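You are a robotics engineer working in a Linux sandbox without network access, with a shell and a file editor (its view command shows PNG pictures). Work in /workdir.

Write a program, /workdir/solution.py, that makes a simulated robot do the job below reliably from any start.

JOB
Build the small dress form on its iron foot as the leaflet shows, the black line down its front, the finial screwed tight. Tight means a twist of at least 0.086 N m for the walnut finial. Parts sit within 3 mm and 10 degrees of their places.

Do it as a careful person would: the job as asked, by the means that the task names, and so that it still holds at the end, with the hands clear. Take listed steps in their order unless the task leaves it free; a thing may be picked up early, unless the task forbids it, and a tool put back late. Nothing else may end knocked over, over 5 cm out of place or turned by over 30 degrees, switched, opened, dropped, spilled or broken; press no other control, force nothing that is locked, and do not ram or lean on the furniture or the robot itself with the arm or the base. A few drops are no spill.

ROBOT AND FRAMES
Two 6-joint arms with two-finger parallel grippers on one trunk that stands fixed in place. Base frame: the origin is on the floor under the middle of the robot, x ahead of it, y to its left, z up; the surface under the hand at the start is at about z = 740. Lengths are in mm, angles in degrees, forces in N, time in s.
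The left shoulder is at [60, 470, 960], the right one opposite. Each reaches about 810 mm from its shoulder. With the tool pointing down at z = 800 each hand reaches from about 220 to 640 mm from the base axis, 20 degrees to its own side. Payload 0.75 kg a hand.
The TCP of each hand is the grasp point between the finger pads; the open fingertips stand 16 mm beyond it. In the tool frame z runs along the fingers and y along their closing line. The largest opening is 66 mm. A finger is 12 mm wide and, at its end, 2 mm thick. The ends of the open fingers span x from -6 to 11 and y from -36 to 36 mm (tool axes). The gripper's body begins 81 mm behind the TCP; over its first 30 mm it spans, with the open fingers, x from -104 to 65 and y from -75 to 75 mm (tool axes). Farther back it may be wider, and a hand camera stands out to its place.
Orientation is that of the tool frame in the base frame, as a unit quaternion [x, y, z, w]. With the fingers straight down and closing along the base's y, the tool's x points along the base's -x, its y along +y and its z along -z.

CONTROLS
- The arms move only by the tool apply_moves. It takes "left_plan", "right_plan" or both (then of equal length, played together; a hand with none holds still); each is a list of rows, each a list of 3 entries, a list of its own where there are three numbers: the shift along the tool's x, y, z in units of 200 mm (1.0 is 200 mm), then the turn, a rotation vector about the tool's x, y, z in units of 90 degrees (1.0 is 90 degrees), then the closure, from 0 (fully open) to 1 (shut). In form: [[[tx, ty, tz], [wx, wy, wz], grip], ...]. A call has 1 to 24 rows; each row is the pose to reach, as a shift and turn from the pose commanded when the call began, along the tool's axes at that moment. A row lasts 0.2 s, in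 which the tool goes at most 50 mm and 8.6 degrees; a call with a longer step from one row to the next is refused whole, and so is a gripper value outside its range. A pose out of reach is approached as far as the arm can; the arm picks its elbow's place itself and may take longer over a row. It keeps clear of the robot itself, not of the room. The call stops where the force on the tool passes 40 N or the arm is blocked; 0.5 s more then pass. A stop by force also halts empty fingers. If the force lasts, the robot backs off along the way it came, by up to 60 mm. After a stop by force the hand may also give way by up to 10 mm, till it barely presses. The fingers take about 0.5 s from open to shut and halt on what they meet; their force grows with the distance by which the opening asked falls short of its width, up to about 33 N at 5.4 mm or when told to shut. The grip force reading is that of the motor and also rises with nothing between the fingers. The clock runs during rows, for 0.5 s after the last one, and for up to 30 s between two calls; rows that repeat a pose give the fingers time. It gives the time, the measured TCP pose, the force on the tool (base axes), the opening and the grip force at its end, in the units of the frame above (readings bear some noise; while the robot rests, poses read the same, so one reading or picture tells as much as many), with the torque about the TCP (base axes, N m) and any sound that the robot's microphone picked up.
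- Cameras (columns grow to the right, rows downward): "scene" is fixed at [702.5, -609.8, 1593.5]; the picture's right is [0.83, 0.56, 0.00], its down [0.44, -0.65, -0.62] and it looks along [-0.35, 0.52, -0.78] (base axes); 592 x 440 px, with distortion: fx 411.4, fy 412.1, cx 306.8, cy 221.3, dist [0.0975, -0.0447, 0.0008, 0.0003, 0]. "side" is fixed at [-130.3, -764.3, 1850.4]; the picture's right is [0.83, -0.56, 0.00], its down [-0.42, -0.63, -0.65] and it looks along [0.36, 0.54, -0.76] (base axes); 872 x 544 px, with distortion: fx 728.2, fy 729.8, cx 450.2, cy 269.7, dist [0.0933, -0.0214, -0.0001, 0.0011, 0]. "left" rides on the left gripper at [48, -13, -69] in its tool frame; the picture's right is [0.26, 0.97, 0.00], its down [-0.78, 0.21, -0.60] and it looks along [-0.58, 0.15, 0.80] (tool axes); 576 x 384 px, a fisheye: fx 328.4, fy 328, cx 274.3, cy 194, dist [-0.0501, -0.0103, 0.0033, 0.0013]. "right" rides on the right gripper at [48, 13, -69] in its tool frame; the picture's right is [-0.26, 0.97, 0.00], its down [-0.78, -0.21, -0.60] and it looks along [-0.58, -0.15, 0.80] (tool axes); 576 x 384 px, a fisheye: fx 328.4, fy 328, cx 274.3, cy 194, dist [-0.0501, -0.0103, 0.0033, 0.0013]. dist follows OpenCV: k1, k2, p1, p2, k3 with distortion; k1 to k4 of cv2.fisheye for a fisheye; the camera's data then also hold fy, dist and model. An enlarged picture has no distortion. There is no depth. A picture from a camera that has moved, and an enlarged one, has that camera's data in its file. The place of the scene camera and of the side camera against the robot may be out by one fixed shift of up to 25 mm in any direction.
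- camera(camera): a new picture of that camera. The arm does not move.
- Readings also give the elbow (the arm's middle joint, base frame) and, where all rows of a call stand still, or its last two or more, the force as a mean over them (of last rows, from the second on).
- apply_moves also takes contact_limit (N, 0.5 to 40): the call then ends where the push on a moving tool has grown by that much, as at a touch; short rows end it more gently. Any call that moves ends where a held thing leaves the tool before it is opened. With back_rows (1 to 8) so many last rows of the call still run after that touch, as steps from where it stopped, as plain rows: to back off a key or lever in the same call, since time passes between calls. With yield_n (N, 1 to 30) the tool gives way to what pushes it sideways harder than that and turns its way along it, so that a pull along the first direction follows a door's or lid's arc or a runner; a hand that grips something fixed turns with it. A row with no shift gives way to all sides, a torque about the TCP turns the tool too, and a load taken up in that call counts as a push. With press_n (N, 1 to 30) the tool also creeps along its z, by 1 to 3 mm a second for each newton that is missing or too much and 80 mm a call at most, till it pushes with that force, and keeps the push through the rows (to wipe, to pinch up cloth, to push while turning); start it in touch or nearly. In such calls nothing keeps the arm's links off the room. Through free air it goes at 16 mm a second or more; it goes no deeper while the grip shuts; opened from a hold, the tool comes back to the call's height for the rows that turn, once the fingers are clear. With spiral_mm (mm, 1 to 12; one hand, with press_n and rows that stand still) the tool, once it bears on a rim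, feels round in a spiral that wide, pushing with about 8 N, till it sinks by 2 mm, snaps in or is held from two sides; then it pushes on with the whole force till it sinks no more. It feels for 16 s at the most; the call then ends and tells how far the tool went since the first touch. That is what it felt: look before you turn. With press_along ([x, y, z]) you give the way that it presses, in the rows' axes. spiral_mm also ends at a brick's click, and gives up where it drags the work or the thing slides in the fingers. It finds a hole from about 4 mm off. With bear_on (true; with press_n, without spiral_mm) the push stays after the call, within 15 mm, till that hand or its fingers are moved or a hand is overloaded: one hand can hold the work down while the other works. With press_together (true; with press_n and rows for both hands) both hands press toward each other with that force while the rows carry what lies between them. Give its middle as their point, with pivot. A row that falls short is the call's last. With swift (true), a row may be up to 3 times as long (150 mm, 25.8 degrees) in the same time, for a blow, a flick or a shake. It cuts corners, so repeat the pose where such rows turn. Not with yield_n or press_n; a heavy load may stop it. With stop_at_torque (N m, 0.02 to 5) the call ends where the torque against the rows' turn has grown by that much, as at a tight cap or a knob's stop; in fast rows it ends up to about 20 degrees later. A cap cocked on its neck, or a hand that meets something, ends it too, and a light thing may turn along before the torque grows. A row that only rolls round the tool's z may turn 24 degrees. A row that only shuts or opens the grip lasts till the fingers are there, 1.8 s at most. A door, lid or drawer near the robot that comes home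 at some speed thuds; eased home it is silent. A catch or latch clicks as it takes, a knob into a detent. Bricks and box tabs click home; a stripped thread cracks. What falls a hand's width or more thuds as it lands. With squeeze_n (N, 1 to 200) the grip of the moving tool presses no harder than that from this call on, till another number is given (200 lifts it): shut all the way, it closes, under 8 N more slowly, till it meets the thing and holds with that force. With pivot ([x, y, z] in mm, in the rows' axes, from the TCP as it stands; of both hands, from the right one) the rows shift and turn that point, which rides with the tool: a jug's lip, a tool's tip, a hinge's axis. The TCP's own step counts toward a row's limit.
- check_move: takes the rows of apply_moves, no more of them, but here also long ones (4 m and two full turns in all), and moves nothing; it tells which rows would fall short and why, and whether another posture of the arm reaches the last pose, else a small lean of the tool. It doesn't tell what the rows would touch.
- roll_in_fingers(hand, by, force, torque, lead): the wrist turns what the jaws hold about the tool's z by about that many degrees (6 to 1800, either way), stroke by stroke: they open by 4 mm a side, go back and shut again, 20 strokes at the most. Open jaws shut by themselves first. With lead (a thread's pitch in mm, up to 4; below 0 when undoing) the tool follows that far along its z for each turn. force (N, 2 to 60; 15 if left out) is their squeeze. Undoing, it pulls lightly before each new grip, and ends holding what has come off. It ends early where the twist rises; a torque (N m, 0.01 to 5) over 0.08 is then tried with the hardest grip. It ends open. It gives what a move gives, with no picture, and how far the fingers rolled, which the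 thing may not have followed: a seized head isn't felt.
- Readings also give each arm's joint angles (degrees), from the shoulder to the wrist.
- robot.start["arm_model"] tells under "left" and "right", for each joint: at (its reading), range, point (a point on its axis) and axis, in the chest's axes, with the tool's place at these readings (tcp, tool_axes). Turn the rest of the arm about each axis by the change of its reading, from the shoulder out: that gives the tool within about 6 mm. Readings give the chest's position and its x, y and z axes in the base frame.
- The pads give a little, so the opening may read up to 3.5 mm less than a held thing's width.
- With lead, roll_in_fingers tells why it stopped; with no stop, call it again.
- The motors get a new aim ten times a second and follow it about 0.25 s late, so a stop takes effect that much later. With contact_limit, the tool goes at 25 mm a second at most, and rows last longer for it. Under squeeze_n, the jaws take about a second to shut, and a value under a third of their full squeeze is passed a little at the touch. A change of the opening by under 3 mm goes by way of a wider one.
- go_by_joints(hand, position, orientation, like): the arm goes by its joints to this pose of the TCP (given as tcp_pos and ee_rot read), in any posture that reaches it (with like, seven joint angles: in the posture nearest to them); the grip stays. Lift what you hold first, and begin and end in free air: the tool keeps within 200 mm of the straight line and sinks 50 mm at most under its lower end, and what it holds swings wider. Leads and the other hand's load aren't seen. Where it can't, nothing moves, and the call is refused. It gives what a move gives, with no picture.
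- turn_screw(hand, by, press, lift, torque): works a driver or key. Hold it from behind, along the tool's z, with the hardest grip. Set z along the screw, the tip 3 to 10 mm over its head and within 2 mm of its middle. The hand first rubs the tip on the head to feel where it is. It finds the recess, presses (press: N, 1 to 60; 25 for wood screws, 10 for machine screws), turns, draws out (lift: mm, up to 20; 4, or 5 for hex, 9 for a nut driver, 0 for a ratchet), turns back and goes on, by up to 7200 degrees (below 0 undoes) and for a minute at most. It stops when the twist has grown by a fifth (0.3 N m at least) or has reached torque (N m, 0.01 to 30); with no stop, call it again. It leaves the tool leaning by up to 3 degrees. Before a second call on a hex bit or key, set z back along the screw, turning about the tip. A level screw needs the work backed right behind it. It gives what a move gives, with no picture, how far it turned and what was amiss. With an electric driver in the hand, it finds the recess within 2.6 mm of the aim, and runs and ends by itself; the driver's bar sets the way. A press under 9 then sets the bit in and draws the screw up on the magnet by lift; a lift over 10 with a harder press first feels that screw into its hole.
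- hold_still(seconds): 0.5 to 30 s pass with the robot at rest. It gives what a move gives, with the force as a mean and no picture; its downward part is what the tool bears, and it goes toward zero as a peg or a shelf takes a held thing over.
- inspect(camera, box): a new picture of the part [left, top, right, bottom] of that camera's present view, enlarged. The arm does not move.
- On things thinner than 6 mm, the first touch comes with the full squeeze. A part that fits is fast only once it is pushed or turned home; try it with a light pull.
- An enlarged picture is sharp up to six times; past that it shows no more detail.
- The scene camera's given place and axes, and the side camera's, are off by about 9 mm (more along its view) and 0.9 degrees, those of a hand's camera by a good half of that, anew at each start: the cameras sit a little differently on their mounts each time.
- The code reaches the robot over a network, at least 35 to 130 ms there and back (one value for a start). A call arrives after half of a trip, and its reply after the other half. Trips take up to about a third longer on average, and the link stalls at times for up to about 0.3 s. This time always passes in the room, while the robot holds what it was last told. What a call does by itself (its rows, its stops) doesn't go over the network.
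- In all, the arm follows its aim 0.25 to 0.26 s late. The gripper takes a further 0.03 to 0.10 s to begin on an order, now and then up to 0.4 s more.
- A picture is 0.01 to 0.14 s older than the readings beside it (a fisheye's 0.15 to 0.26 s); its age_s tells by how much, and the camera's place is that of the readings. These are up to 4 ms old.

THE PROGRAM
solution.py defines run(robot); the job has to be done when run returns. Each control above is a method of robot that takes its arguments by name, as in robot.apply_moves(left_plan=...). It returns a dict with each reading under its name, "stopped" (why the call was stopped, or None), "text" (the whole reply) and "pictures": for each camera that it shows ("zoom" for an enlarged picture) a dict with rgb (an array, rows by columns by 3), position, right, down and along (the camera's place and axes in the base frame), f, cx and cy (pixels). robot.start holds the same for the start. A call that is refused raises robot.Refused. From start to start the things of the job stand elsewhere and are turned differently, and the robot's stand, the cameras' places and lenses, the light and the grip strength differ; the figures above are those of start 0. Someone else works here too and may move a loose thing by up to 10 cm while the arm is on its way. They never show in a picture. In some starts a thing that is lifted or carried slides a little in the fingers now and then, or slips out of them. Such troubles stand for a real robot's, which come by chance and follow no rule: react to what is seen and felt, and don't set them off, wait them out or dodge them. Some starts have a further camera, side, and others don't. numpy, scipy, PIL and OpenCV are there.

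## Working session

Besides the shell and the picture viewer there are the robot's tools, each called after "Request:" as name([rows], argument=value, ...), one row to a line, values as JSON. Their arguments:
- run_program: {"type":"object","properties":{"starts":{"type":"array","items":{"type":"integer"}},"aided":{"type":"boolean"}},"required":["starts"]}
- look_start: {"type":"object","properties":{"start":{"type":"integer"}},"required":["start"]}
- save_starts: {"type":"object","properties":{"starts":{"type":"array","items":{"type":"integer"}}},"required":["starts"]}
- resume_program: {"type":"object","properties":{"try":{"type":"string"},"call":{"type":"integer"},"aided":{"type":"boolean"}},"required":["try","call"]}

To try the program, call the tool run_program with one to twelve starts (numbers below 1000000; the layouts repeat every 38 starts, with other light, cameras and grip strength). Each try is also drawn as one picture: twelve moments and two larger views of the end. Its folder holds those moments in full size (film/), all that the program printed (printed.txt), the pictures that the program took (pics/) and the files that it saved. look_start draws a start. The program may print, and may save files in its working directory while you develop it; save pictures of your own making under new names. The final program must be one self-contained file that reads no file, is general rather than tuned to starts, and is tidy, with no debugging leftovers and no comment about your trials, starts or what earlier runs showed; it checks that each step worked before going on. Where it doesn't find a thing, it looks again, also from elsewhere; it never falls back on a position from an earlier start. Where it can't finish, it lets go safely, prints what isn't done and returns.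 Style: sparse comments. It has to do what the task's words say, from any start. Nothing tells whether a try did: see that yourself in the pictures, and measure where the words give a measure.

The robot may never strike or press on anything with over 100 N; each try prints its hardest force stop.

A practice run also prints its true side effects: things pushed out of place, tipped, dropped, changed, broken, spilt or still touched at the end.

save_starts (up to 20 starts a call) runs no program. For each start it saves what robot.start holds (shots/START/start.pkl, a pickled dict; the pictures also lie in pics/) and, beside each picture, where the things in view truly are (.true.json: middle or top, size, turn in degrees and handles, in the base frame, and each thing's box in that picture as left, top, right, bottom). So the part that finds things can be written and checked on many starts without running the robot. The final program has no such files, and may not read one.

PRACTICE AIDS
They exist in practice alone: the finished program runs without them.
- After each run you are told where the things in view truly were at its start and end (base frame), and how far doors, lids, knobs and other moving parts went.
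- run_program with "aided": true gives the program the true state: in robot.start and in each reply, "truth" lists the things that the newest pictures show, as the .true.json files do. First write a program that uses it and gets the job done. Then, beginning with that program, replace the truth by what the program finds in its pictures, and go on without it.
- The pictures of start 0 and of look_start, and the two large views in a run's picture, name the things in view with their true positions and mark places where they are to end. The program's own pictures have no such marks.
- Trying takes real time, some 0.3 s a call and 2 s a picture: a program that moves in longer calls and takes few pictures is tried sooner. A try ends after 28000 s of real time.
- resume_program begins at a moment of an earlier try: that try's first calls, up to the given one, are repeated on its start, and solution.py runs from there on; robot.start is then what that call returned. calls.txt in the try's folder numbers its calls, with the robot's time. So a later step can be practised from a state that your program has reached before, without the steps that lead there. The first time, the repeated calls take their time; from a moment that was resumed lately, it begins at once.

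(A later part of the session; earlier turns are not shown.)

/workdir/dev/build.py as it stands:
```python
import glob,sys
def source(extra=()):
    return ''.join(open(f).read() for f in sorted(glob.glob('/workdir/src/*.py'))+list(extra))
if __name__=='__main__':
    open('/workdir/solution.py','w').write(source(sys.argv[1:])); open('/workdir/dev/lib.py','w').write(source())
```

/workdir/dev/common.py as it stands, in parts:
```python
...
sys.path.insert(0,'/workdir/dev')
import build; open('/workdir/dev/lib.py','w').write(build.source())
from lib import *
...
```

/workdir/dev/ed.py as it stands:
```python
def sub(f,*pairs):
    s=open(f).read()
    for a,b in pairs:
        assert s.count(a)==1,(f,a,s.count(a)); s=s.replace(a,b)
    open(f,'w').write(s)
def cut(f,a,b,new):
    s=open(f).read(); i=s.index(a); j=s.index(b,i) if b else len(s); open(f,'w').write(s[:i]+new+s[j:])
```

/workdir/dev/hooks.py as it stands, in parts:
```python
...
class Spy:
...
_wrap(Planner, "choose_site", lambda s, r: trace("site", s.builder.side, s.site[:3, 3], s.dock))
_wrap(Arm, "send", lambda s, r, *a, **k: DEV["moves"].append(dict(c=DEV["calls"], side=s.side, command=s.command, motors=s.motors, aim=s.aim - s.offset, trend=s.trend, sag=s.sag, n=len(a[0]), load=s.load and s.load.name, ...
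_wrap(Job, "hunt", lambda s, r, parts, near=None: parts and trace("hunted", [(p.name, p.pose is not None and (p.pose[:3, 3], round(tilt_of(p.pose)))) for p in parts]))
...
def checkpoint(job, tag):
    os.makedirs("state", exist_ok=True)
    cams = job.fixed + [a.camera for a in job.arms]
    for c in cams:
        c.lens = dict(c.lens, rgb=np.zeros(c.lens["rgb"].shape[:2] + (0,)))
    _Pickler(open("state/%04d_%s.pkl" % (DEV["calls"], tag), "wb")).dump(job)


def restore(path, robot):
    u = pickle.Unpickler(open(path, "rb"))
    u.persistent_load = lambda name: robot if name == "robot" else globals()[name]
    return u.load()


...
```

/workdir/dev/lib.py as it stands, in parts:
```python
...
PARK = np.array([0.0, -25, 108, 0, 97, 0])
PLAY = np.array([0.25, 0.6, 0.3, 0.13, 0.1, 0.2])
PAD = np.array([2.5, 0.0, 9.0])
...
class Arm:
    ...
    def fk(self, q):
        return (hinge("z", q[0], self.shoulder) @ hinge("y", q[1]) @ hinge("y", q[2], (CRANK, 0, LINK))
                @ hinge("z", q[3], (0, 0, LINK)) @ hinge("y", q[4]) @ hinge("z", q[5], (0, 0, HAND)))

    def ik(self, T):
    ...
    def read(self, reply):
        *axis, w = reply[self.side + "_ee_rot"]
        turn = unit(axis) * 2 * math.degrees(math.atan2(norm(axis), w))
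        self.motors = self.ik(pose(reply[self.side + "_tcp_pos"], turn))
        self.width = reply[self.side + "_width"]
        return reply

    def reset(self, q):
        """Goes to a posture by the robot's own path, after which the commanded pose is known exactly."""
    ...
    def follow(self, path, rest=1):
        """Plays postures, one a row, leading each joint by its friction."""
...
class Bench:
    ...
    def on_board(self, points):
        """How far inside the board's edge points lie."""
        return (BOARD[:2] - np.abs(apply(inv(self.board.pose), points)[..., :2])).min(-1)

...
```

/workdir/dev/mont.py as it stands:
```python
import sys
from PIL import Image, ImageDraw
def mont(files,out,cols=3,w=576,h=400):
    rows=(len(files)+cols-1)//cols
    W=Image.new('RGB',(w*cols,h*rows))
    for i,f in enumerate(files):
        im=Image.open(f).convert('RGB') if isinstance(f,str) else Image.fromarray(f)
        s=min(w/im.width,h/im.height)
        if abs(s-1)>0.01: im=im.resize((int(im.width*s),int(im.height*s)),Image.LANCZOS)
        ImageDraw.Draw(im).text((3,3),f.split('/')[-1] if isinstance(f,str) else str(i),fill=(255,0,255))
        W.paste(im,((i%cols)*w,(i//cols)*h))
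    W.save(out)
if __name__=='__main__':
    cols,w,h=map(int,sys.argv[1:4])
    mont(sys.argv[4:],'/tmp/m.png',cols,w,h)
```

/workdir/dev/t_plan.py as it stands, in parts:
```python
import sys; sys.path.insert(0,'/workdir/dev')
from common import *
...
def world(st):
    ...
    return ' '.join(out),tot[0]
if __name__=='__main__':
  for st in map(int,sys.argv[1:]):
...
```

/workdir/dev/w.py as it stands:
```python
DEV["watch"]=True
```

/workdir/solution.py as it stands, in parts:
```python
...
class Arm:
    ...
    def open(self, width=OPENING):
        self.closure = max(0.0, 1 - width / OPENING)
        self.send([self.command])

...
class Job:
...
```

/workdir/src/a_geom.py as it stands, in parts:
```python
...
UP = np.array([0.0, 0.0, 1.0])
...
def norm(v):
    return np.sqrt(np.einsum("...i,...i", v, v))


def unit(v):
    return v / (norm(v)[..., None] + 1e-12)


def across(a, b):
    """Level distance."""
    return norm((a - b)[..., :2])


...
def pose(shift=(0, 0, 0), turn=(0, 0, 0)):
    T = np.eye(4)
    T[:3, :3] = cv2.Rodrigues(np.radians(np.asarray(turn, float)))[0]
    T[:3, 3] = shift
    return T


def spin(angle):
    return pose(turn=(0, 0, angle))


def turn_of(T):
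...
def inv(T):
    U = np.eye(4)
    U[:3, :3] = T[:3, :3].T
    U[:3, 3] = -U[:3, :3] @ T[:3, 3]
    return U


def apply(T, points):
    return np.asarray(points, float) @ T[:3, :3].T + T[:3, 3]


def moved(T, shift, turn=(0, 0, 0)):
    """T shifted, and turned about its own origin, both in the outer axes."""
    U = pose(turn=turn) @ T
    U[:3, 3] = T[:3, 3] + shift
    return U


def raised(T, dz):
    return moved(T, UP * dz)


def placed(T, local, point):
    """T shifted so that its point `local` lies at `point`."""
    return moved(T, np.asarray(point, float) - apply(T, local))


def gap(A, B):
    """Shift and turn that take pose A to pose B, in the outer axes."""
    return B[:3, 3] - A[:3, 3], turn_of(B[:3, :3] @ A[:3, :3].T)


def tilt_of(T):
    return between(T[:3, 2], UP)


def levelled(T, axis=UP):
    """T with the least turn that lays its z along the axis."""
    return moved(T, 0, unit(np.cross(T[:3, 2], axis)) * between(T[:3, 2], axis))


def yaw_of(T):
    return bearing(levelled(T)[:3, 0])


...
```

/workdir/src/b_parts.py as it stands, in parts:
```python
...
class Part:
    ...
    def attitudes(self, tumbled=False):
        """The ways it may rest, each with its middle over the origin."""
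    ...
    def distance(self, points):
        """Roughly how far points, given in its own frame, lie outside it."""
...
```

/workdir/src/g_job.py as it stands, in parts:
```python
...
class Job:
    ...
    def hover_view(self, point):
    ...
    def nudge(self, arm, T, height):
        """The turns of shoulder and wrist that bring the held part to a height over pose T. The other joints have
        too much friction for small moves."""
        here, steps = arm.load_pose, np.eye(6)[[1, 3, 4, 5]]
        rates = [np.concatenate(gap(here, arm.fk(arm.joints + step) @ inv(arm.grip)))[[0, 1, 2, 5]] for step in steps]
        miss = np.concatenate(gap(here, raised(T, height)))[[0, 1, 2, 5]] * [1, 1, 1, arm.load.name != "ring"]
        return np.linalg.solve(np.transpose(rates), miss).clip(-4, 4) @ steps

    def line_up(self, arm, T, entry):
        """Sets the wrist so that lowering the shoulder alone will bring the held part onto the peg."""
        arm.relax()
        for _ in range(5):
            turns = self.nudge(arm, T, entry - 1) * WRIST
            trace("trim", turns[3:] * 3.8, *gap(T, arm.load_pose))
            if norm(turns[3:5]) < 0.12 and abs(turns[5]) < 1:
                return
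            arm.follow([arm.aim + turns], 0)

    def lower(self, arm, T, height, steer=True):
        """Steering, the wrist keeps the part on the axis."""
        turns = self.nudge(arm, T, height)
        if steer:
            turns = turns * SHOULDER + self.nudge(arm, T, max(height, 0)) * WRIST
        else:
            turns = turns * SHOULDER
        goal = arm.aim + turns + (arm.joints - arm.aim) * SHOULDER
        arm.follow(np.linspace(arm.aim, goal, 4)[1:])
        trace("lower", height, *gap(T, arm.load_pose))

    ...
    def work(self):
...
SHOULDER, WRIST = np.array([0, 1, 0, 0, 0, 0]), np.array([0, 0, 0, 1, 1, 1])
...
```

```bash
cd /workdir; python3 - <<'E'
import sys; sys.path.insert(0,'/workdir/dev')
from ed import *
cut('src/g_job.py',"        turns = self.nudge(arm, T, height)\n","        arm.follow(np.linspace",'''        goal = np.where(SHOULDER, arm.joints + self.nudge(arm, T, height), arm.aim)
        if steer:
            goal = np.where(WRIST, arm.joints + self.nudge(arm, T, max(height, 0)), goal)
''')
E
cat > dev/t_mock.py <<'E'
import sys; sys.path.insert(0,'/workdir/dev')
from t_plan import *
import traceback,types
V='-v' in sys.argv; SLIP=float(os.environ.get('SLIP',0)); SHUF='-r' in sys.argv
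class Mock:
    Refused=KeyError
    def __init__(s,j,rng):
        s.j,s.rng,s.t=j,rng,0; s.T={p:p.pose for p in j.kit}; s.a={a.side:dict(arm=a,q=PARK.copy(),w=66.,held=None) for a in j.arms}; s.notes=[]; s.turned=0
    def reply(s,stop=None):
        r={'stopped':stop,'text':'','time':s.t}
        for k,a in s.a.items():
            T=a['arm'].fk(a['q'])
            if a['held']: T=raised(T,max(0,s.floor(a['held'][0],T@a['held'][1])))
            v=np.radians(turn_of(T)); r[k+'_tcp_pos']=T[:3,3]; r[k+'_ee_rot']=[*(unit(v)*math.sin(norm(v)/2)),math.cos(norm(v)/2)]; r[k+'_width']=a['w']; r[k+'_wrist_torque']=[0,0,0]
        return r
    def floor(s,p,T):
        k=s.j.kit.index(p); lo=s.j.kit[k-1]
        if k and across(T[:3,3],s.T[lo][:3,3])<6: return s.T[lo][2,3]+lo.height-T[2,3]
        return (749 if s.j.bench.on_board(T[:3,3])>8 else 740)-apply(T,p.corners)[:,2].min()
    def scatter(s,p,c,tumble):
        for _ in range(200):
            x=np.r_[c[:2]+s.rng.uniform(-70,70,2),749]
            if s.j.bench.on_board(x)>25 and all(across(x,T[:3,3])>p.radius+o.half.max()+5 for o,T in s.T.items() if o is not p): break
        A=p.attitudes(tumble) if tumble else p.attitudes()[:1]; s.T[p]=moved(spin(s.rng.uniform(0,360))@A[s.rng.integers(len(A))],x)
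    def apply_moves(s,**k):
        side=[x for x in k if x.endswith('_plan')][0][:-5]; rows=k[side+'_plan']; a=s.a[side]; T0=P=a['arm'].fk(a['q']); assert len(rows)<=24; stop=None
        for t,w,g in rows:
            T=T0@pose(np.array(t)*200,np.array(w)*90); d,r=gap(P,T); assert norm(d)<50 and (norm(r)<8.6 or norm(d)<.01 and norm(r)<24),(d,r); P=T
        a['q']=a['arm'].ik(T); s.t+=.2*len(rows)+.7; want=66*(1-g)
        if a['held']:
            p,G=a['held']; U=T@G; U=s.T[p]=raised(U,max(0,s.floor(p,U)))
            if want>a['w']: a['held']=None; s.T[p]=raised(U,s.floor(p,U)); a['w']=want
            elif s.floor(p,U)<-20 and s.rng.random()<SLIP:
                a['held']=None; a['w']=0; stop='dropped'; s.scatter(p,U[:3,3],s.rng.random()<.6); s.notes.append('drop:%s/%d'%(p.name,tilt_of(s.T[p])))
            elif s.floor(p,U)<-20 and s.rng.random()<SLIP: a['held']=p,pose(s.rng.normal(0,2,3)*[1,0,1],(0,s.rng.normal(0,6),0))@G
        else:
            if g==1 and a['w']>1:
                for p,U in s.T.items():
                    if p.distance(apply(inv(U)@T,[PAD]))[0]<1.5: a['held']=p,inv(T)@U; want=26
            a['w']=want
        return s.reply(stop)
    def go_by_joints(s,hand,position,orientation,like):
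        *x,w=orientation; a=s.a[hand]; a['q']=a['arm'].ik(pose(position,unit(np.array(x))*2*math.degrees(math.atan2(norm(np.array(x)),w)))); return s.reply()
    def roll_in_fingers(s,hand,**k):
        a=s.a[hand]; a['held']=None; a['w']=33; p=s.j.kit[-1]; s.T[p]=raised(s.T[p],s.floor(p,s.T[p])); r=s.reply(); r['text']='tight'; return r
def trial(seed):
    rng=np.random.default_rng(seed); j=world(seed%20)
    if SHUF:
        loose=[p for p in j.kit[1:] if tilt_of(p.pose)<1]
        for grp in ([p for p in loose if p.round],[p for p in loose if not p.round]):
            for p,x in zip(grp,rng.permutation([p.pose[:3,3] for p in grp])): p.pose=pose(x,(0,0,rng.uniform(0,360)))
    m=Mock(j,rng); j.robot=m
    for a in j.arms: a.robot=m; a.reset(PARK); a.camera.take=lambda *a:None
    def look(camera,part,T,radius=14,*a,**k):
        U=m.T[part]
        if not part.keyed: U=U@spin(-yaw_of(inv(T)@U))
        return None,(types.SimpleNamespace(pose=U,quality=.9,share=1) if norm(gap(T,U)[0])<radius+6 and norm(gap(T,U)[1])<40 else None)
    def hunt(parts,near=None):
        if near is not None: j.hover_view(near)
        for p in parts: p.pose=m.T[p]
    j.look_at,j.hunt,j.survey=look,hunt,lambda:None; j.bench.note=lambda v,p,f:setattr(p,'pose',f.pose)
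    def trace(*a):
        if V: print('%.0f'%m.t,*a)
        if a[0]=='TROUBLE' and 'dropped' not in str(a[1]): m.notes.append(str(a[1])[:48])
    lib.trace=trace; lib.watch=lib.checkpoint=lib._looked=lambda *a:None
    if SLIP: p=j.kit[rng.integers(1,13)]; m.scatter(p,p.centre,False)
    try: j.work()
    except Exception: print(traceback.format_exc()[-700:])
    print(seed,'built',j.built,'t %.0f'%m.t,'; '.join(dict.fromkeys(m.notes)),flush=True)
if __name__=='__main__':
  for x in sys.argv[1:]:
    if x[0]!='-': trial(int(x))
E
(timeout 300 python3 dev/t_mock.py $(seq 0 9) > /tmp/a.txt 2>&1 &) ; timeout 300 python3 dev/t_mock.py $(seq 10 19) 2>&1| cut -c1-230 | head -30; sleep 3; cut -c1-230 /tmp/a.txt | head -14
```

```text
Traceback (most recent call last):
  File "/workdir/dev/t_mock.py", line 2, in <module>
    from t_plan import *
  File "/workdir/dev/t_plan.py", line 2, in <module>
    from common import *
  File "/workdir/dev/common.py", line 6, in <module>
    np.set_printoptions(precision=2,suppress=True,linewidth=170)
    ^^
NameError: name 'np' is not defined
```

```bash
cd /workdir; sed -i "s|^import build; open('/workdir/dev/lib.py','w').write(build.source())|import build; open('/tmp/lib%d'%os.getpid(),'w').write(build.source()); os.replace('/tmp/lib%d'%os.getpid(),'/workdir/dev/lib.py')|" dev/common.py; timeout 300 python3 dev/t_mock.py $(seq 10 19) 2>&1| cut -c1-230 | head -30;  cut -c1-230 /tmp/a.txt | head -14
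```

```text
10 built 9 t 518 the foot did not come along; the fingers missed the bust; the fingers missed the shoulder
11 built 13 t 622 the foot did not come along; the fingers missed the rib
12 built 11 t 711 the foot did not come along; the fingers missed the ring
13 built 11 t 746 the foot did not come along; the ring is not in its place; no arm can bring the ring within reach
14 built 4 t 277 the foot did not come along; the fingers missed the hip
15 built 11 t 704 the foot did not come along; a pose is out of the left arm's reach; the fingers missed the ring
16 built 1 t 797 
17 built 13 t 602 
18 built 1 t 105 the foot did not come along; the foot is not in its place
19 built 11 t 690 the fingers missed the ring
0 built 13 t 543 the foot did not come along
1 built 13 t 582 a pose is out of the right arm's reach
2 built 11 t 653 the foot did not come along; the fingers missed the ring
3 built 13 t 587 the foot did not come along
4 built 1 t 811 the foot did not come along
5 built 11 t 700 the foot did not come along; the fingers missed the ring
6 built 11 t 597 the foot did not come along; the fingers missed the ring
7 built 11 t 709 the foot did not come along; the fingers missed the waist; a pose is out of the left arm's reach; the fingers missed the ring
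8 built 13 t 597 the foot did not come along
9 built 1 t 106 the fingers missed the ring
```

```bash
cd /workdir; python3 - <<'E'
import sys; sys.path.insert(0,'/workdir/dev')
from ed import *
sub('dev/t_mock.py',("q=PARK.copy(),w=","q=PARK.copy(),m=PARK.copy(),w="),("            T=a['arm'].fk(a['q'])\n","            T=a['arm'].fk(a['m'])\n"),
("(d,r); P=T\n","(d,r); P=T\n            q=a['arm'].ik(T); a['m']=a['m'].clip(q-PLAY,q+PLAY)\n"),
("s.t+=.2*len(rows)+.7;","T=a['arm'].fk(a['m']); s.t+=.2*len(rows)+.7;"),
("U=T@G; U=s.T","U=T@G; U=placed(levelled(U),UP*25,apply(U,UP*25)*[1,1,0]+UP*774) if p.name=='foot' else U; U=s.T"),
("p.distance(apply(inv(U)@T,[PAD]))[0]<1.5","p.distance(apply(inv(U)@T,[PAD+[0,0,5]]))[0]<1.5"),
("s.T[p]=raised(U,s.floor(p,U)); a['w']=want","U=levelled(U) if tilt_of(U)<25 else U; s.T[p]=raised(U,s.floor(p,U)); a['w']=want"),
("w)))); return s.reply()","w)))); a['m']=a['q']; return s.reply()"))
E
cat > dev/mock.sh <<'E'
#!/bin/bash
# usage: mock.sh first last [flags]
a=$1; b=$2; shift 2; m=$(( (a+b)/2 ))
timeout 550 python3 /workdir/dev/t_mock.py "$@" $(seq $a $m) > /tmp/a.txt 2>&1 &
timeout 550 python3 /workdir/dev/t_mock.py "$@" $(seq $((m+1)) $b) > /tmp/b.txt 2>&1; wait
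cat /tmp/a.txt /tmp/b.txt | cut -c1-260
E
chmod +x dev/mock.sh; dev/mock.sh 0 19 | grep -v 'built 13 t [0-9]* $'
```

```text
0 built 1 t 226 the column is not in its place
1 built 1 t 196 the column is not in its place
2 built 1 t 240 the column is not in its place
3 built 1 t 226 the column is not in its place
4 built 1 t 216 the column is not in its place
5 built 1 t 267 the column is not in its place
6 built 1 t 211 the column is not in its place
7 built 1 t 210 the column is not in its place
8 built 1 t 260 the column is not in its place
9 built 1 t 256 the column is not in its place
10 built 1 t 268 the column is not in its place
11 built 1 t 247 the column is not in its place
12 built 1 t 263 the column is not in its place
13 built 1 t 245 the column is not in its place
14 built 1 t 214 the column is not in its place
15 built 1 t 217 the column is not in its place
16 built 1 t 253 the column is not in its place
17 built 1 t 226 the column is not in its place
18 built 1 t 236 the column is not in its place
19 built 1 t 232 the column is not in its place
```

```bash
cd /workdir; python3 dev/t_mock.py -v 0 | head -12
```

```text
42 centred [0. 0. 0.] [0. 0. 0.] [0. 0. 0.]
71 trim [ 0.01 -1.8  -0.  ] [ 0. -0. 13.] [-0. -0.  0.]
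72 trim [ 0.01 -0.   -0.  ] [ 1.66  1.27 13.01] [ 0.29 -0.38  0.  ]
73 lower 4.5 [-1.16 -0.9   4.5 ] [-0.39  0.51  0.  ]
73 engaged? [-1.16 -0.9   4.5 ] [-0.39  0.51  0.  ]
75 lower -1 [-0.33 -0.26  0.  ] [-0.36  0.46  0.  ]
76 lower -8 [-2.87 -2.22  0.  ] [-0.93  1.21  0.  ]
81 TROUBLE the column is not in its place
97 trim [ 0.01 -1.79 -0.  ] [ 0.01 -0.01 13.  ] [-0. -0.  0.]
97 trim [ 0.01 -0.   -0.  ] [ 1.65  1.26 13.  ] [ 0.29 -0.37  0.  ]
99 lower 4.5 [-1.15 -0.9   4.51] [-0.39  0.51  0.  ]
99 engaged? [-1.15 -0.9   4.51] [-0.39  0.51  0.  ]
```

```bash
cd /workdir; python3 - <<'E'
import sys; sys.path.insert(0,'/workdir/dev')
from ed import *
sub('dev/t_mock.py',("        a['q']=a['arm'].ik(T); T=","""        while a['held'] and a['held'][0].name!='foot' and 0.1<s.floor(a['held'][0],a['arm'].fk(a['m'])@a['held'][1])<25: a['m']=a['m']-[0,.02,0,0,0,0]
        a['q']=a['arm'].ik(T); T="""))
sub('src/g_job.py',("self.nudge(arm, T, entry - 1)","self.nudge(arm, T, entry)"))
E
dev/mock.sh 0 19 | grep -v 'built 13 t [0-9]* $'
```

```text
1 built 13 t 531 a pose is out of the right arm's reach
11 built 13 t 612 a pose is out of the right arm's reach
14 built 13 t 536 a pose is out of the left arm's reach
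16 built 13 t 573 a pose is out of the right arm's reach
```

```bash
cd /workdir; python3 dev/build.py dev/hooks.py dev/w.py; mkdir -p /tmp/ck && cd /tmp/ck && python3 - <<'E'
import runpy,pickle
g=runpy.run_path('/workdir/solution.py')
class R: Refused=KeyError; start=pickle.load(open('/workdir/shots/0/start.pkl','rb'))
import importlib.util,sys
sys.path.insert(0,'/workdir'); import solution as s
r=s.Spy(R); j=s.Job(r); s.checkpoint(j,'x'); k=s.restore('state/0000_x.pkl',r); print(k.robot is r,k.kit[3].name)
r=g['Spy'](R); j=g['Job'](r); g['checkpoint'](j,'x'); k=g['restore']('state/0000_x.pkl',r); print(k.robot is r,k.kit[3].name)
E
ls -la state
```

```text
True hem
True hem
total 824
drwxr-xr-x 2 agent agent   4096 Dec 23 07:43 .
drwxr-xr-x 3 agent agent   4096 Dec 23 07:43 ..
-rw-r--r-- 1 agent agent 834351 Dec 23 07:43 0000_x.pkl
```

Request:
run_program(starts=[0,2,4,7,8,9,10,13])

```text
start 0: the program ran to its end; ended at 732 s after 602 calls; force stops 0; side effects: form shoulder on the floor; picture: runs/008_start0/film.png
truly, at the start (base frame, mm): black iron foot middle [522.0, -60.0, 763.0], turned -90.0 degrees; walnut column middle [375.0, 62.0, 781.0], turned 30.0 degrees; walnut hem plate middle [406.0, 267.0, 760.0], turned 85.0 degrees; linen hem section middle [433.0, -435.0, 765.0], turned 43.0 degrees; linen hip section middle [480.0, 83.0, 765.0], turned -113.0 degrees; linen belly section middle [578.0, -378.0, 765.0], turned 178.0 degrees; linen waist section middle [315.0, 297.0, 765.0], turned 48.0 degrees; linen rib section middle [597.0, -228.0, 765.0], turned -24.0 degrees; linen bust section middle [306.0, 53.0, 765.0], turned 85.0 degrees; linen shoulder section middle [353.0, -269.0, 765.0], turned -22.0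 degrees; linen neck middle [551.0, -305.0, 769.0], turned 177.0 degrees; silver neck ring middle [373.0, -58.0, 754.0], turned -175.0 degrees; walnut finial middle [427.0, -23.0, 761.0], turned 56.0 degrees; dress form work board middle [462.0, -60.0, 744.0], turned -90.0 degrees
truly, at the end (base frame, mm): black iron foot middle [404.0, -196.0, 763.0], turned -91.0 degrees; walnut column middle [404.0, -195.0, 801.0], turned -91.0 degrees; walnut hem plate middle [405.0, -195.0, 835.0], turned -91.0 degrees; linen hem section middle [406.0, -195.0, 853.0], turned -91.0 degrees; linen hip section middle [406.0, -194.0, 877.0], turned -91.0 degrees; linen belly section middle [406.0, -194.0, 901.0], turned -91.0 degrees; linen waist section middle [404.0, -194.0, 925.0], turned -91.0 degrees; linen rib section middle [401.0, -194.0, 949.0], turned -91.0 degrees; linen bust section middle [400.0, -193.0, 973.0], turned -91.0 degrees; linen shoulder section middle [339.0, 349.0, 16.0], turned -61.0 degrees; linen neck middle [551.0, -305.0, 769.0], turned 177.0 degrees; silver neck ring middle [373.0, -58.0, 754.0], turned -175.0 degrees; walnut finial middle [427.0, -23.0, 761.0], turned 56.0 degrees; teal t-shirt middle [828.0, 454.0, 776.0], its own corners (two of the hem, then the upper outer ends) [[819.0, 472.0, 765.0], [813.0, 451.0, 745.0], [888.0, 435.0, 745.0], [723.0, 430.0, 752.0]], the middle of its top edge [824.0, 392.0, 745.0], 19% lying open; sample basket middle [820.0, 450.0, 770.0], turned -90.0 degrees; dress form work board middle [462.0, -60.0, 744.0], turned -90.0 degrees

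start 2: the program ran to its end; ended at 668 s after 510 calls; force stops 0; side effects: none; picture: runs/008_start2/film.png
truly, at the start (base frame, mm): black iron foot middle [461.0, -71.0, 763.0], turned 179.0 degrees; walnut column middle [365.0, 277.0, 781.0], turned -121.0 degrees; walnut hem plate middle [251.0, 143.0, 760.0], turned -86.0 degrees; linen hem section middle [531.0, -186.0, 765.0], turned -157.0 degrees; linen hip section middle [451.0, 265.0, 765.0], turned 99.0 degrees; linen belly section middle [353.0, -139.0, 765.0], turned 93.0 degrees; linen waist section middle [326.0, 349.0, 762.0], turned -80.0 degrees; linen rib section middle [288.0, -272.0, 765.0], turned -144.0 degrees; linen bust section middle [413.0, 107.0, 765.0], turned 75.0 degrees; linen shoulder section middle [351.0, -378.0, 765.0], turned 79.0 degrees; linen neck middle [545.0, -344.0, 769.0], turned 35.0 degrees; silver neck ring middle [593.0, 48.0, 745.0], turned 113.0 degrees; walnut finial middle [293.0, -14.0, 761.0], turned -87.0 degrees; dress form work board middle [410.0, -58.0, 744.0], turned -87.0 degrees
truly, at the end (base frame, mm): black iron foot middle [383.0, -149.0, 763.0], turned 179.0 degrees; walnut column middle [383.0, -149.0, 801.0], turned 180.0 degrees; walnut hem plate middle [382.0, -151.0, 835.0], turned 180.0 degrees; linen hem section middle [383.0, -151.0, 853.0], turned -180.0 degrees; linen hip section middle [383.0, -152.0, 877.0], turned -180.0 degrees; linen belly section middle [383.0, -151.0, 901.0], turned -180.0 degrees; linen waist section middle [383.0, -149.0, 925.0], turned -180.0 degrees; linen rib section middle [384.0, -146.0, 949.0], turned -180.0 degrees; linen bust section middle [383.0, -145.0, 973.0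], turned -180.0 degrees; linen shoulder section middle [362.0, -384.0, 765.0], turned 78.0 degrees; linen neck middle [545.0, -344.0, 769.0], turned 35.0 degrees; silver neck ring middle [593.0, 48.0, 745.0], turned 113.0 degrees; walnut finial middle [293.0, -14.0, 761.0], turned -87.0 degrees; dress form work board middle [410.0, -58.0, 744.0], turned -87.0 degrees

start 4: the program ran to its end; ended at 365 s after 252 calls; force stops 0; side effects: none; picture: runs/008_start4/film.png
truly, at the start (base frame, mm): black iron foot middle [569.0, -7.0, 763.0], turned 69.0 degrees; walnut column middle [404.0, 95.0, 781.0], turned 97.0 degrees; walnut hem plate middle [385.0, 228.0, 760.0], turned 86.0 degrees; linen hem section middle [349.0, -335.0, 765.0], turned -106.0 degrees; linen hip section middle [576.0, 247.0, 765.0], turned -178.0 degrees; linen belly section middle [624.0, -203.0, 765.0], turned -79.0 degrees; linen waist section middle [482.0, 381.0, 765.0], turned -169.0 degrees; linen rib section middle [328.0, -149.0, 765.0], turned -142.0 degrees; linen bust section middle [321.0, 127.0, 765.0], turned 101.0 degrees; linen shoulder section middle [491.0, -147.0, 765.0], turned -102.0 degrees; linen neck middle [501.0, -318.0, 769.0], turned -12.0 degrees; silver neck ring middle [299.0, 265.0, 753.0], turned -83.0 degrees; walnut finial middle [425.0, 48.0, 761.0], turned -29.0 degrees; dress form work board middle [463.0, -2.0, 744.0], turned -91.0 degrees
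truly, at the end (base frame, mm): black iron foot middle [432.0, 234.0, 763.0], turned 68.0 degrees; walnut column middle [432.0, 233.0, 801.0], turned 68.0 degrees; walnut hem plate middle [430.0, 234.0, 835.0], turned 69.0 degrees; linen hem section middle [429.0, 235.0, 853.0], turned 69.0 degrees; linen hip section middle [429.0, 235.0, 877.0], turned 69.0 degrees; linen belly section middle [706.0, -200.0, 756.0], turned -81.0 degrees; linen waist section middle [482.0, 381.0, 765.0], turned -169.0 degrees; linen rib section middle [328.0, -149.0, 765.0], turned -142.0 degrees; linen bust section middle [321.0, 127.0, 765.0], turned 101.0 degrees; linen shoulder section middle [491.0, -147.0, 765.0], turned -102.0 degrees; linen neck middle [501.0, -318.0, 769.0], turned -12.0 degrees; silver neck ring middle [299.0, 265.0, 753.0], turned -83.0 degrees; walnut finial middle [426.0, 48.0, 761.0], turned -29.0 degrees; dress form work board middle [463.0, -2.0, 744.0], turned -91.0 degrees

start 7: the program ran to its end; ended at 800 s after 542 calls; force stops 0; side effects: form knob is still touched; picture: runs/008_start7/film.png
truly, at the start (base frame, mm): black iron foot middle [501.0, 62.0, 763.0], turned -9.0 degrees; walnut column middle [453.0, 440.0, 781.0], turned 10.0 degrees; walnut hem plate middle [589.0, 180.0, 760.0], turned 0.0 degrees; linen hem section middle [335.0, -283.0, 765.0], turned 8.0 degrees; linen hip section middle [478.0, 354.0, 765.0], turned -177.0 degrees; linen belly section middle [529.0, -122.0, 765.0], turned 159.0 degrees; linen waist section middle [341.0, 334.0, 765.0], turned 151.0 degrees; linen rib section middle [462.0, -318.0, 763.0], turned -20.0 degrees; linen bust section middle [600.0, 305.0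, 765.0], turned 21.0 degrees; linen shoulder section middle [355.0, -82.0, 765.0], turned 170.0 degrees; linen neck middle [474.0, -194.0, 769.0], turned 146.0 degrees; silver neck ring middle [324.0, -195.0, 754.0], turned 66.0 degrees; walnut finial middle [350.0, 143.0, 761.0], turned -94.0 degrees; dress form work board middle [461.0, 84.0, 744.0], turned -94.0 degrees
truly, at the end (base frame, mm): black iron foot middle [439.0, 234.0, 763.0], turned -10.0 degrees; walnut column middle [439.0, 234.0, 801.0], turned -10.0 degrees; walnut hem plate middle [439.0, 235.0, 835.0], turned -10.0 degrees; linen hem section middle [439.0, 236.0, 853.0], turned -10.0 degrees; linen hip section middle [439.0, 236.0, 877.0], turned -11.0 degrees; linen belly section middle [439.0, 234.0, 901.0], turned -11.0 degrees; linen waist section middle [439.0, 232.0, 925.0], turned -11.0 degrees; linen rib section middle [438.0, 229.0, 949.0], turned -11.0 degrees; linen bust section middle [438.0, 228.0, 973.0], turned -11.0 degrees; linen shoulder section middle [439.0, 230.0, 997.0], turned -11.0 degrees; linen neck middle [440.0, 232.0, 1024.0], turned -12.0 degrees; silver neck ring middle [440.0, 232.0, 1029.0], turned 124.0 degrees; walnut finial middle [438.0, 233.0, 1064.0], turned -78.0 degrees; dress form work board middle [461.0, 84.0, 744.0], turned -94.0 degrees

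start 8: the program ran to its end; ended at 607 s after 437 calls; force stops 0; side effects: none; picture: runs/008_start8/film.png
truly, at the start (base frame, mm): black iron foot middle [505.0, -75.0, 763.0], turned 17.0 degrees; walnut column middle [592.0, 36.0, 772.0], turned -172.0 degrees; walnut hem plate middle [458.0, 261.0, 760.0], turned -75.0 degrees; linen hem section middle [361.0, -117.0, 765.0], turned -78.0 degrees; linen hip section middle [400.0, 101.0, 765.0], turned -24.0 degrees; linen belly section middle [402.0, -464.0, 763.0], turned 176.0 degrees; linen waist section middle [333.0, 284.0, 765.0], turned -77.0 degrees; linen rib section middle [523.0, -312.0, 765.0], turned -4.0 degrees; linen bust section middle [286.0, 125.0, 765.0], turned -76.0 degrees; linen shoulder section middle [308.0, -298.0, 765.0], turned 146.0 degrees; linen neck middle [514.0, -398.0, 769.0], turned -71.0 degrees; silver neck ring middle [395.0, 14.0, 754.0], turned -25.0 degrees; walnut finial middle [297.0, -10.0, 761.0], turned -90.0 degrees; dress form work board middle [412.0, -60.0, 744.0], turned -90.0 degrees
truly, at the end (base frame, mm): black iron foot middle [400.0, -155.0, 763.0], turned 18.0 degrees; walnut column middle [400.0, -155.0, 801.0], turned 18.0 degrees; walnut hem plate middle [400.0, -153.0, 835.0], turned 19.0 degrees; linen hem section middle [400.0, -153.0, 853.0], turned 19.0 degrees; linen hip section middle [400.0, -153.0, 877.0], turned 19.0 degrees; linen belly section middle [401.0, -155.0, 901.0], turned 19.0 degrees; linen waist section middle [402.0, -157.0, 925.0], turned 19.0 degrees; linen rib section middle [403.0, -160.0, 949.0], turned 19.0 degrees; linen bust section middle [404.0, -160.0, 973.0], turned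 19.0 degrees; linen shoulder section middle [293.0, -307.0, 765.0], turned 166.0 degrees; linen neck middle [514.0, -398.0, 769.0], turned -71.0 degrees; silver neck ring middle [395.0, 14.0, 754.0], turned -25.0 degrees; walnut finial middle [297.0, -10.0, 761.0], turned -90.0 degrees; dress form work board middle [412.0, -60.0, 744.0], turned -90.0 degrees

start 9: the program ran to its end; ended at 671 s after 471 calls; force stops 0; side effects: none; picture: runs/008_start9/film.png
truly, at the start (base frame, mm): black iron foot middle [522.0, 40.0, 763.0], turned -90.0 degrees; walnut column middle [554.0, 342.0, 781.0], turned 13.0 degrees; walnut hem plate middle [601.0, 219.0, 760.0], turned 150.0 degrees; linen hem section middle [390.0, -242.0, 765.0], turned -99.0 degrees; linen hip section middle [447.0, 326.0, 765.0], turned -97.0 degrees; linen belly section middle [485.0, -173.0, 765.0], turned 124.0 degrees; linen waist section middle [336.0, 346.0, 765.0], turned 57.0 degrees; linen rib section middle [561.0, -292.0, 765.0], turned -91.0 degrees; linen bust section middle [363.0, 190.0, 765.0], turned -149.0 degrees; linen shoulder section middle [330.0, -77.0, 765.0], turned 112.0 degrees; linen neck middle [367.0, -383.0, 752.0], turned -178.0 degrees; silver neck ring middle [458.0, 150.0, 754.0], turned -146.0 degrees; walnut finial middle [371.0, 103.0, 761.0], turned -63.0 degrees; dress form work board middle [462.0, 40.0, 744.0], turned -90.0 degrees
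truly, at the end (base frame, mm): black iron foot middle [398.0, 201.0, 763.0], turned -89.0 degrees; walnut column middle [398.0, 201.0, 801.0], turned -89.0 degrees; walnut hem plate middle [399.0, 202.0, 835.0], turned -89.0 degrees; linen hem section middle [400.0, 202.0, 853.0], turned -89.0 degrees; linen hip section middle [399.0, 202.0, 877.0], turned -89.0 degrees; linen belly section middle [398.0, 202.0, 901.0], turned -89.0 degrees; linen waist section middle [396.0, 202.0, 925.0], turned -90.0 degrees; linen rib section middle [394.0, 201.0, 949.0], turned -89.0 degrees; linen bust section middle [393.0, 201.0, 973.0], turned -89.0 degrees; linen shoulder section middle [396.0, 201.0, 997.0], turned -90.0 degrees; linen neck middle [339.0, -3.0, 769.0], turned -91.0 degrees; silver neck ring middle [564.0, 280.0, 754.0], turned -112.0 degrees; walnut finial middle [371.0, 103.0, 761.0], turned -63.0 degrees; dress form work board middle [462.0, 40.0, 744.0], turned -90.0 degrees

start 10: the program ran to its end; ended at 119 s after 64 calls; force stops 0; side effects: none; picture: runs/008_start10/film.png
truly, at the start (base frame, mm): black iron foot middle [558.0, 284.0, 763.0], turned 13.0 degrees; walnut column middle [660.0, 428.0, 754.0], turned 89.0 degrees; walnut hem plate middle [448.0, 612.0, 760.0], turned 30.0 degrees; linen hem section middle [418.0, -96.0, 765.0], turned 26.0 degrees; linen hip section middle [502.0, 411.0, 765.0], turned 12.0 degrees; linen belly section middle [563.0, 18.0, 765.0], turned -13.0 degrees; linen waist section middle [319.0, 327.0, 765.0], turned 126.0 degrees; linen rib section middle [362.0, 180.0, 765.0], turned 0.0 degrees; linen bust section middle [571.0, 535.0, 765.0], turned 178.0 degrees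; linen shoulder section middle [584.0, 152.0, 765.0], turned 41.0 degrees; linen neck middle [328.0, -23.0, 769.0], turned 18.0 degrees; silver neck ring middle [436.0, 206.0, 754.0], turned 109.0 degrees; walnut finial middle [431.0, 340.0, 761.0], turned -77.0 degrees; dress form work board middle [462.0, 290.0, 744.0], turned -90.0 degrees
truly, at the end (base frame, mm): black iron foot middle [448.0, 482.0, 763.0], turned 12.0 degrees; walnut column middle [660.0, 428.0, 754.0], turned 89.0 degrees; walnut hem plate middle [448.0, 612.0, 760.0], turned 30.0 degrees; linen hem section middle [418.0, -96.0, 765.0], turned 26.0 degrees; linen hip section middle [561.0, 652.0, 765.0], turned 50.0 degrees; linen belly section middle [563.0, 18.0, 765.0], turned -13.0 degrees; linen waist section middle [319.0, 327.0, 765.0], turned 126.0 degrees; linen rib section middle [362.0, 180.0, 765.0], turned 0.0 degrees; linen bust section middle [571.0, 535.0, 765.0], turned 178.0 degrees; linen shoulder section middle [584.0, 152.0, 765.0], turned 41.0 degrees; linen neck middle [328.0, -23.0, 769.0], turned 18.0 degrees; silver neck ring middle [436.0, 206.0, 754.0], turned 109.0 degrees; walnut finial middle [431.0, 340.0, 761.0], turned -77.0 degrees; dress form work board middle [462.0, 290.0, 744.0], turned -90.0 degrees; dress form leaflet middle [782.0, 202.0, 873.0], turned -85.0 degrees

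start 13: the program ran to its end; ended at 82 s after 39 calls; force stops 0; side effects: none; picture: runs/008_start13/film.png
truly, at the start (base frame, mm): black iron foot middle [522.0, -110.0, 763.0], turned -90.0 degrees; walnut column middle [300.0, 164.0, 781.0], turned -156.0 degrees; walnut hem plate middle [472.0, 288.0, 758.0], turned 148.0 degrees; linen hem section middle [350.0, -229.0, 765.0], turned -165.0 degrees; linen hip section middle [499.0, 181.0, 765.0], turned -92.0 degrees; linen belly section middle [626.0, -305.0, 765.0], turned -98.0 degrees; linen waist section middle [606.0, 171.0, 765.0], turned 105.0 degrees; linen rib section middle [540.0, -388.0, 765.0], turned 67.0 degrees; linen bust section middle [351.0, 68.0, 765.0], turned 45.0 degrees; linen shoulder section middle [525.0, -227.0, 765.0], turned -165.0 degrees; linen neck middle [488.0, -558.0, 760.0], turned -62.0 degrees; silver neck ring middle [304.0, -414.0, 754.0], turned -15.0 degrees; walnut finial middle [347.0, -60.0, 761.0], turned -90.0 degrees; dress form work board middle [462.0, -110.0, 744.0], turned -90.0 degrees
truly, at the end (base frame, mm): black iron foot middle [522.0, -110.0, 763.0], turned -90.0 degrees; walnut column middle [300.0, 164.0, 781.0], turned -156.0 degrees; walnut hem plate middle [472.0, 288.0, 758.0], turned 148.0 degrees; linen hem section middle [350.0, -229.0, 765.0], turned -165.0 degrees; linen hip section middle [499.0, 181.0, 765.0], turned -91.0 degrees; linen belly section middle [626.0, -305.0, 765.0], turned -98.0 degrees; linen waist section middle [606.0, 171.0, 765.0], turned 105.0 degrees; linen rib section middle [540.0, -388.0, 765.0], turned 67.0 degrees; linen bust section middle [351.0, 68.0, 765.0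], turned 45.0 degrees; linen shoulder section middle [378.0, -128.0, 765.0], turned -163.0 degrees; linen neck middle [488.0, -558.0, 760.0], turned -62.0 degrees; silver neck ring middle [304.0, -414.0, 754.0], turned -14.0 degrees; walnut finial middle [347.0, -60.0, 761.0], turned -90.0 degrees; dress form work board middle [462.0, -110.0, 744.0], turned -90.0 degrees; dress form leaflet middle [811.0, -117.0, 873.0], turned -85.0 degrees
```

```bash
cd /workdir; for d in runs/008_*; do echo "$d $(grep -c SEATED $d/log.txt) $(tail -1 $d/log.txt)"; grep -E "TROUBLE|Error|HALT|MISSING" $d/log.txt | cut -c1-130 | head -5; done
```

```text
runs/008_start0 8  731.5 c602 END cpu 51 wall 1436
 376.1 c295 TROUBLE the fingers missed the waist
 514.6 c401 TROUBLE the right arm stopped: stopped in row 16 (right hand): the held thing left the tool; the commanded pose is now
 557.1 c442 TROUBLE the shoulder is not to be seen
 600.9 c482 TROUBLE the shoulder is not to be seen
 644.7 c522 TROUBLE the shoulder is not to be seen
runs/008_start10 0  118.5 c64 END cpu 24 wall 173
 105.8 c52 TROUBLE no arm can bring the column within reach
 107.9 c54 TROUBLE no arm can bring the column within reach
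 110.0 c56 TROUBLE no arm can bring the column within reach
 112.1 c58 TROUBLE no arm can bring the column within reach
 114.2 c60 TROUBLE no arm can bring the column within reach
runs/008_start13 0   81.5 c39 END cpu 28 wall 124
  77.9 c37 TROUBLE no arm can bring the ring within reach
  81.5 c39 TROUBLE no arm can bring the ring within reach
  81.5 c39 TROUBLE no arm can bring the ring within reach
  81.5 c39 TROUBLE no arm can bring the ring within reach
  81.5 c39 TROUBLE no arm can bring the ring within reach
runs/008_start2 8  667.5 c510 END cpu 33 wall 1162
 443.4 c357 TROUBLE the fingers missed the rib
 462.6 c370 TROUBLE the fingers missed the rib
 594.6 c460 TROUBLE the right arm stopped: stopped in row 1 (right hand): the held thing left the tool; the commanded pose is now 
 611.3 c472 TROUBLE the right arm stopped: stopped in row 2 (right hand): the held thing left the tool; the commanded pose is now 
 629.2 c484 TROUBLE the right arm stopped: stopped in row 2 (right hand): the held thing left the tool; the commanded pose is now 
runs/008_start4 4  365.2 c252 END cpu 32 wall 499
 220.7 c150 TROUBLE the hip is not where it was
 285.6 c200 TROUBLE the fingers missed the belly
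 310.3 c213 TROUBLE the fingers missed the belly
 335.2 c226 TROUBLE the fingers missed the belly
 362.3 c248 TROUBLE no arm can bring the belly within reach
runs/008_start7 11  800.2 c542 END cpu 39 wall 1501
 416.6 c281 TROUBLE the rib is not where it was
 489.1 c341 TROUBLE the left arm stopped: stopped in row 2 (left hand): the held thing left the tool; the commanded pose is now th
 519.0 c356 TROUBLE the left arm stopped: stopped in row 2 (left hand): the held thing left the tool; the commanded pose is now th
 549.8 c372 TROUBLE the left arm stopped: stopped in row 4 (left hand): the held thing left the tool; the commanded pose is now th
 587.2 c388 TROUBLE the left arm stopped: stopped in row 11 (left hand): the held thing left the tool; the commanded pose is now t
runs/008_start8 8  607.4 c437 END cpu 23 wall 1051
 508.6 c368 TROUBLE the right arm stopped: stopped in row 2 (right hand): the held thing left the tool; the commanded pose is now 
 509.4 c369 TROUBLE the left arm stopped: stopped in row 1 (right hand): the held thing left the tool; the commanded pose is now t
 531.8 c385 TROUBLE the right arm stopped: stopped in row 2 (right hand): the held thing left the tool; the commanded pose is now 
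 551.0 c399 TROUBLE the right arm stopped: stopped in row 1 (right hand): the held thing left the tool; the commanded pose is now 
 569.1 c411 TROUBLE the right arm stopped: stopped in row 2 (right hand): the held thing left the tool; the commanded pose is now 
runs/008_start9 9  671.3 c471 END cpu 26 wall 1173
 449.3 c339 TROUBLE the left arm stopped: stopped in row 2 (left hand): the held thing left the tool; the commanded pose is now th
 482.0 c356 TROUBLE the left arm stopped: stopped in row 2 (left hand): the held thing left the tool; the commanded pose is now th
 526.9 c384 TROUBLE the left arm stopped: stopped in row 2 (left hand): the held thing left the tool; the commanded pose is now th
 555.6 c398 TROUBLE the left arm stopped: stopped in row 2 (left hand): the held thing left the tool; the commanded pose is now th
 584.2 c412 TROUBLE the left arm stopped: stopped in row 2 (left hand): the held thing left the tool; the commanded pose is now th
```

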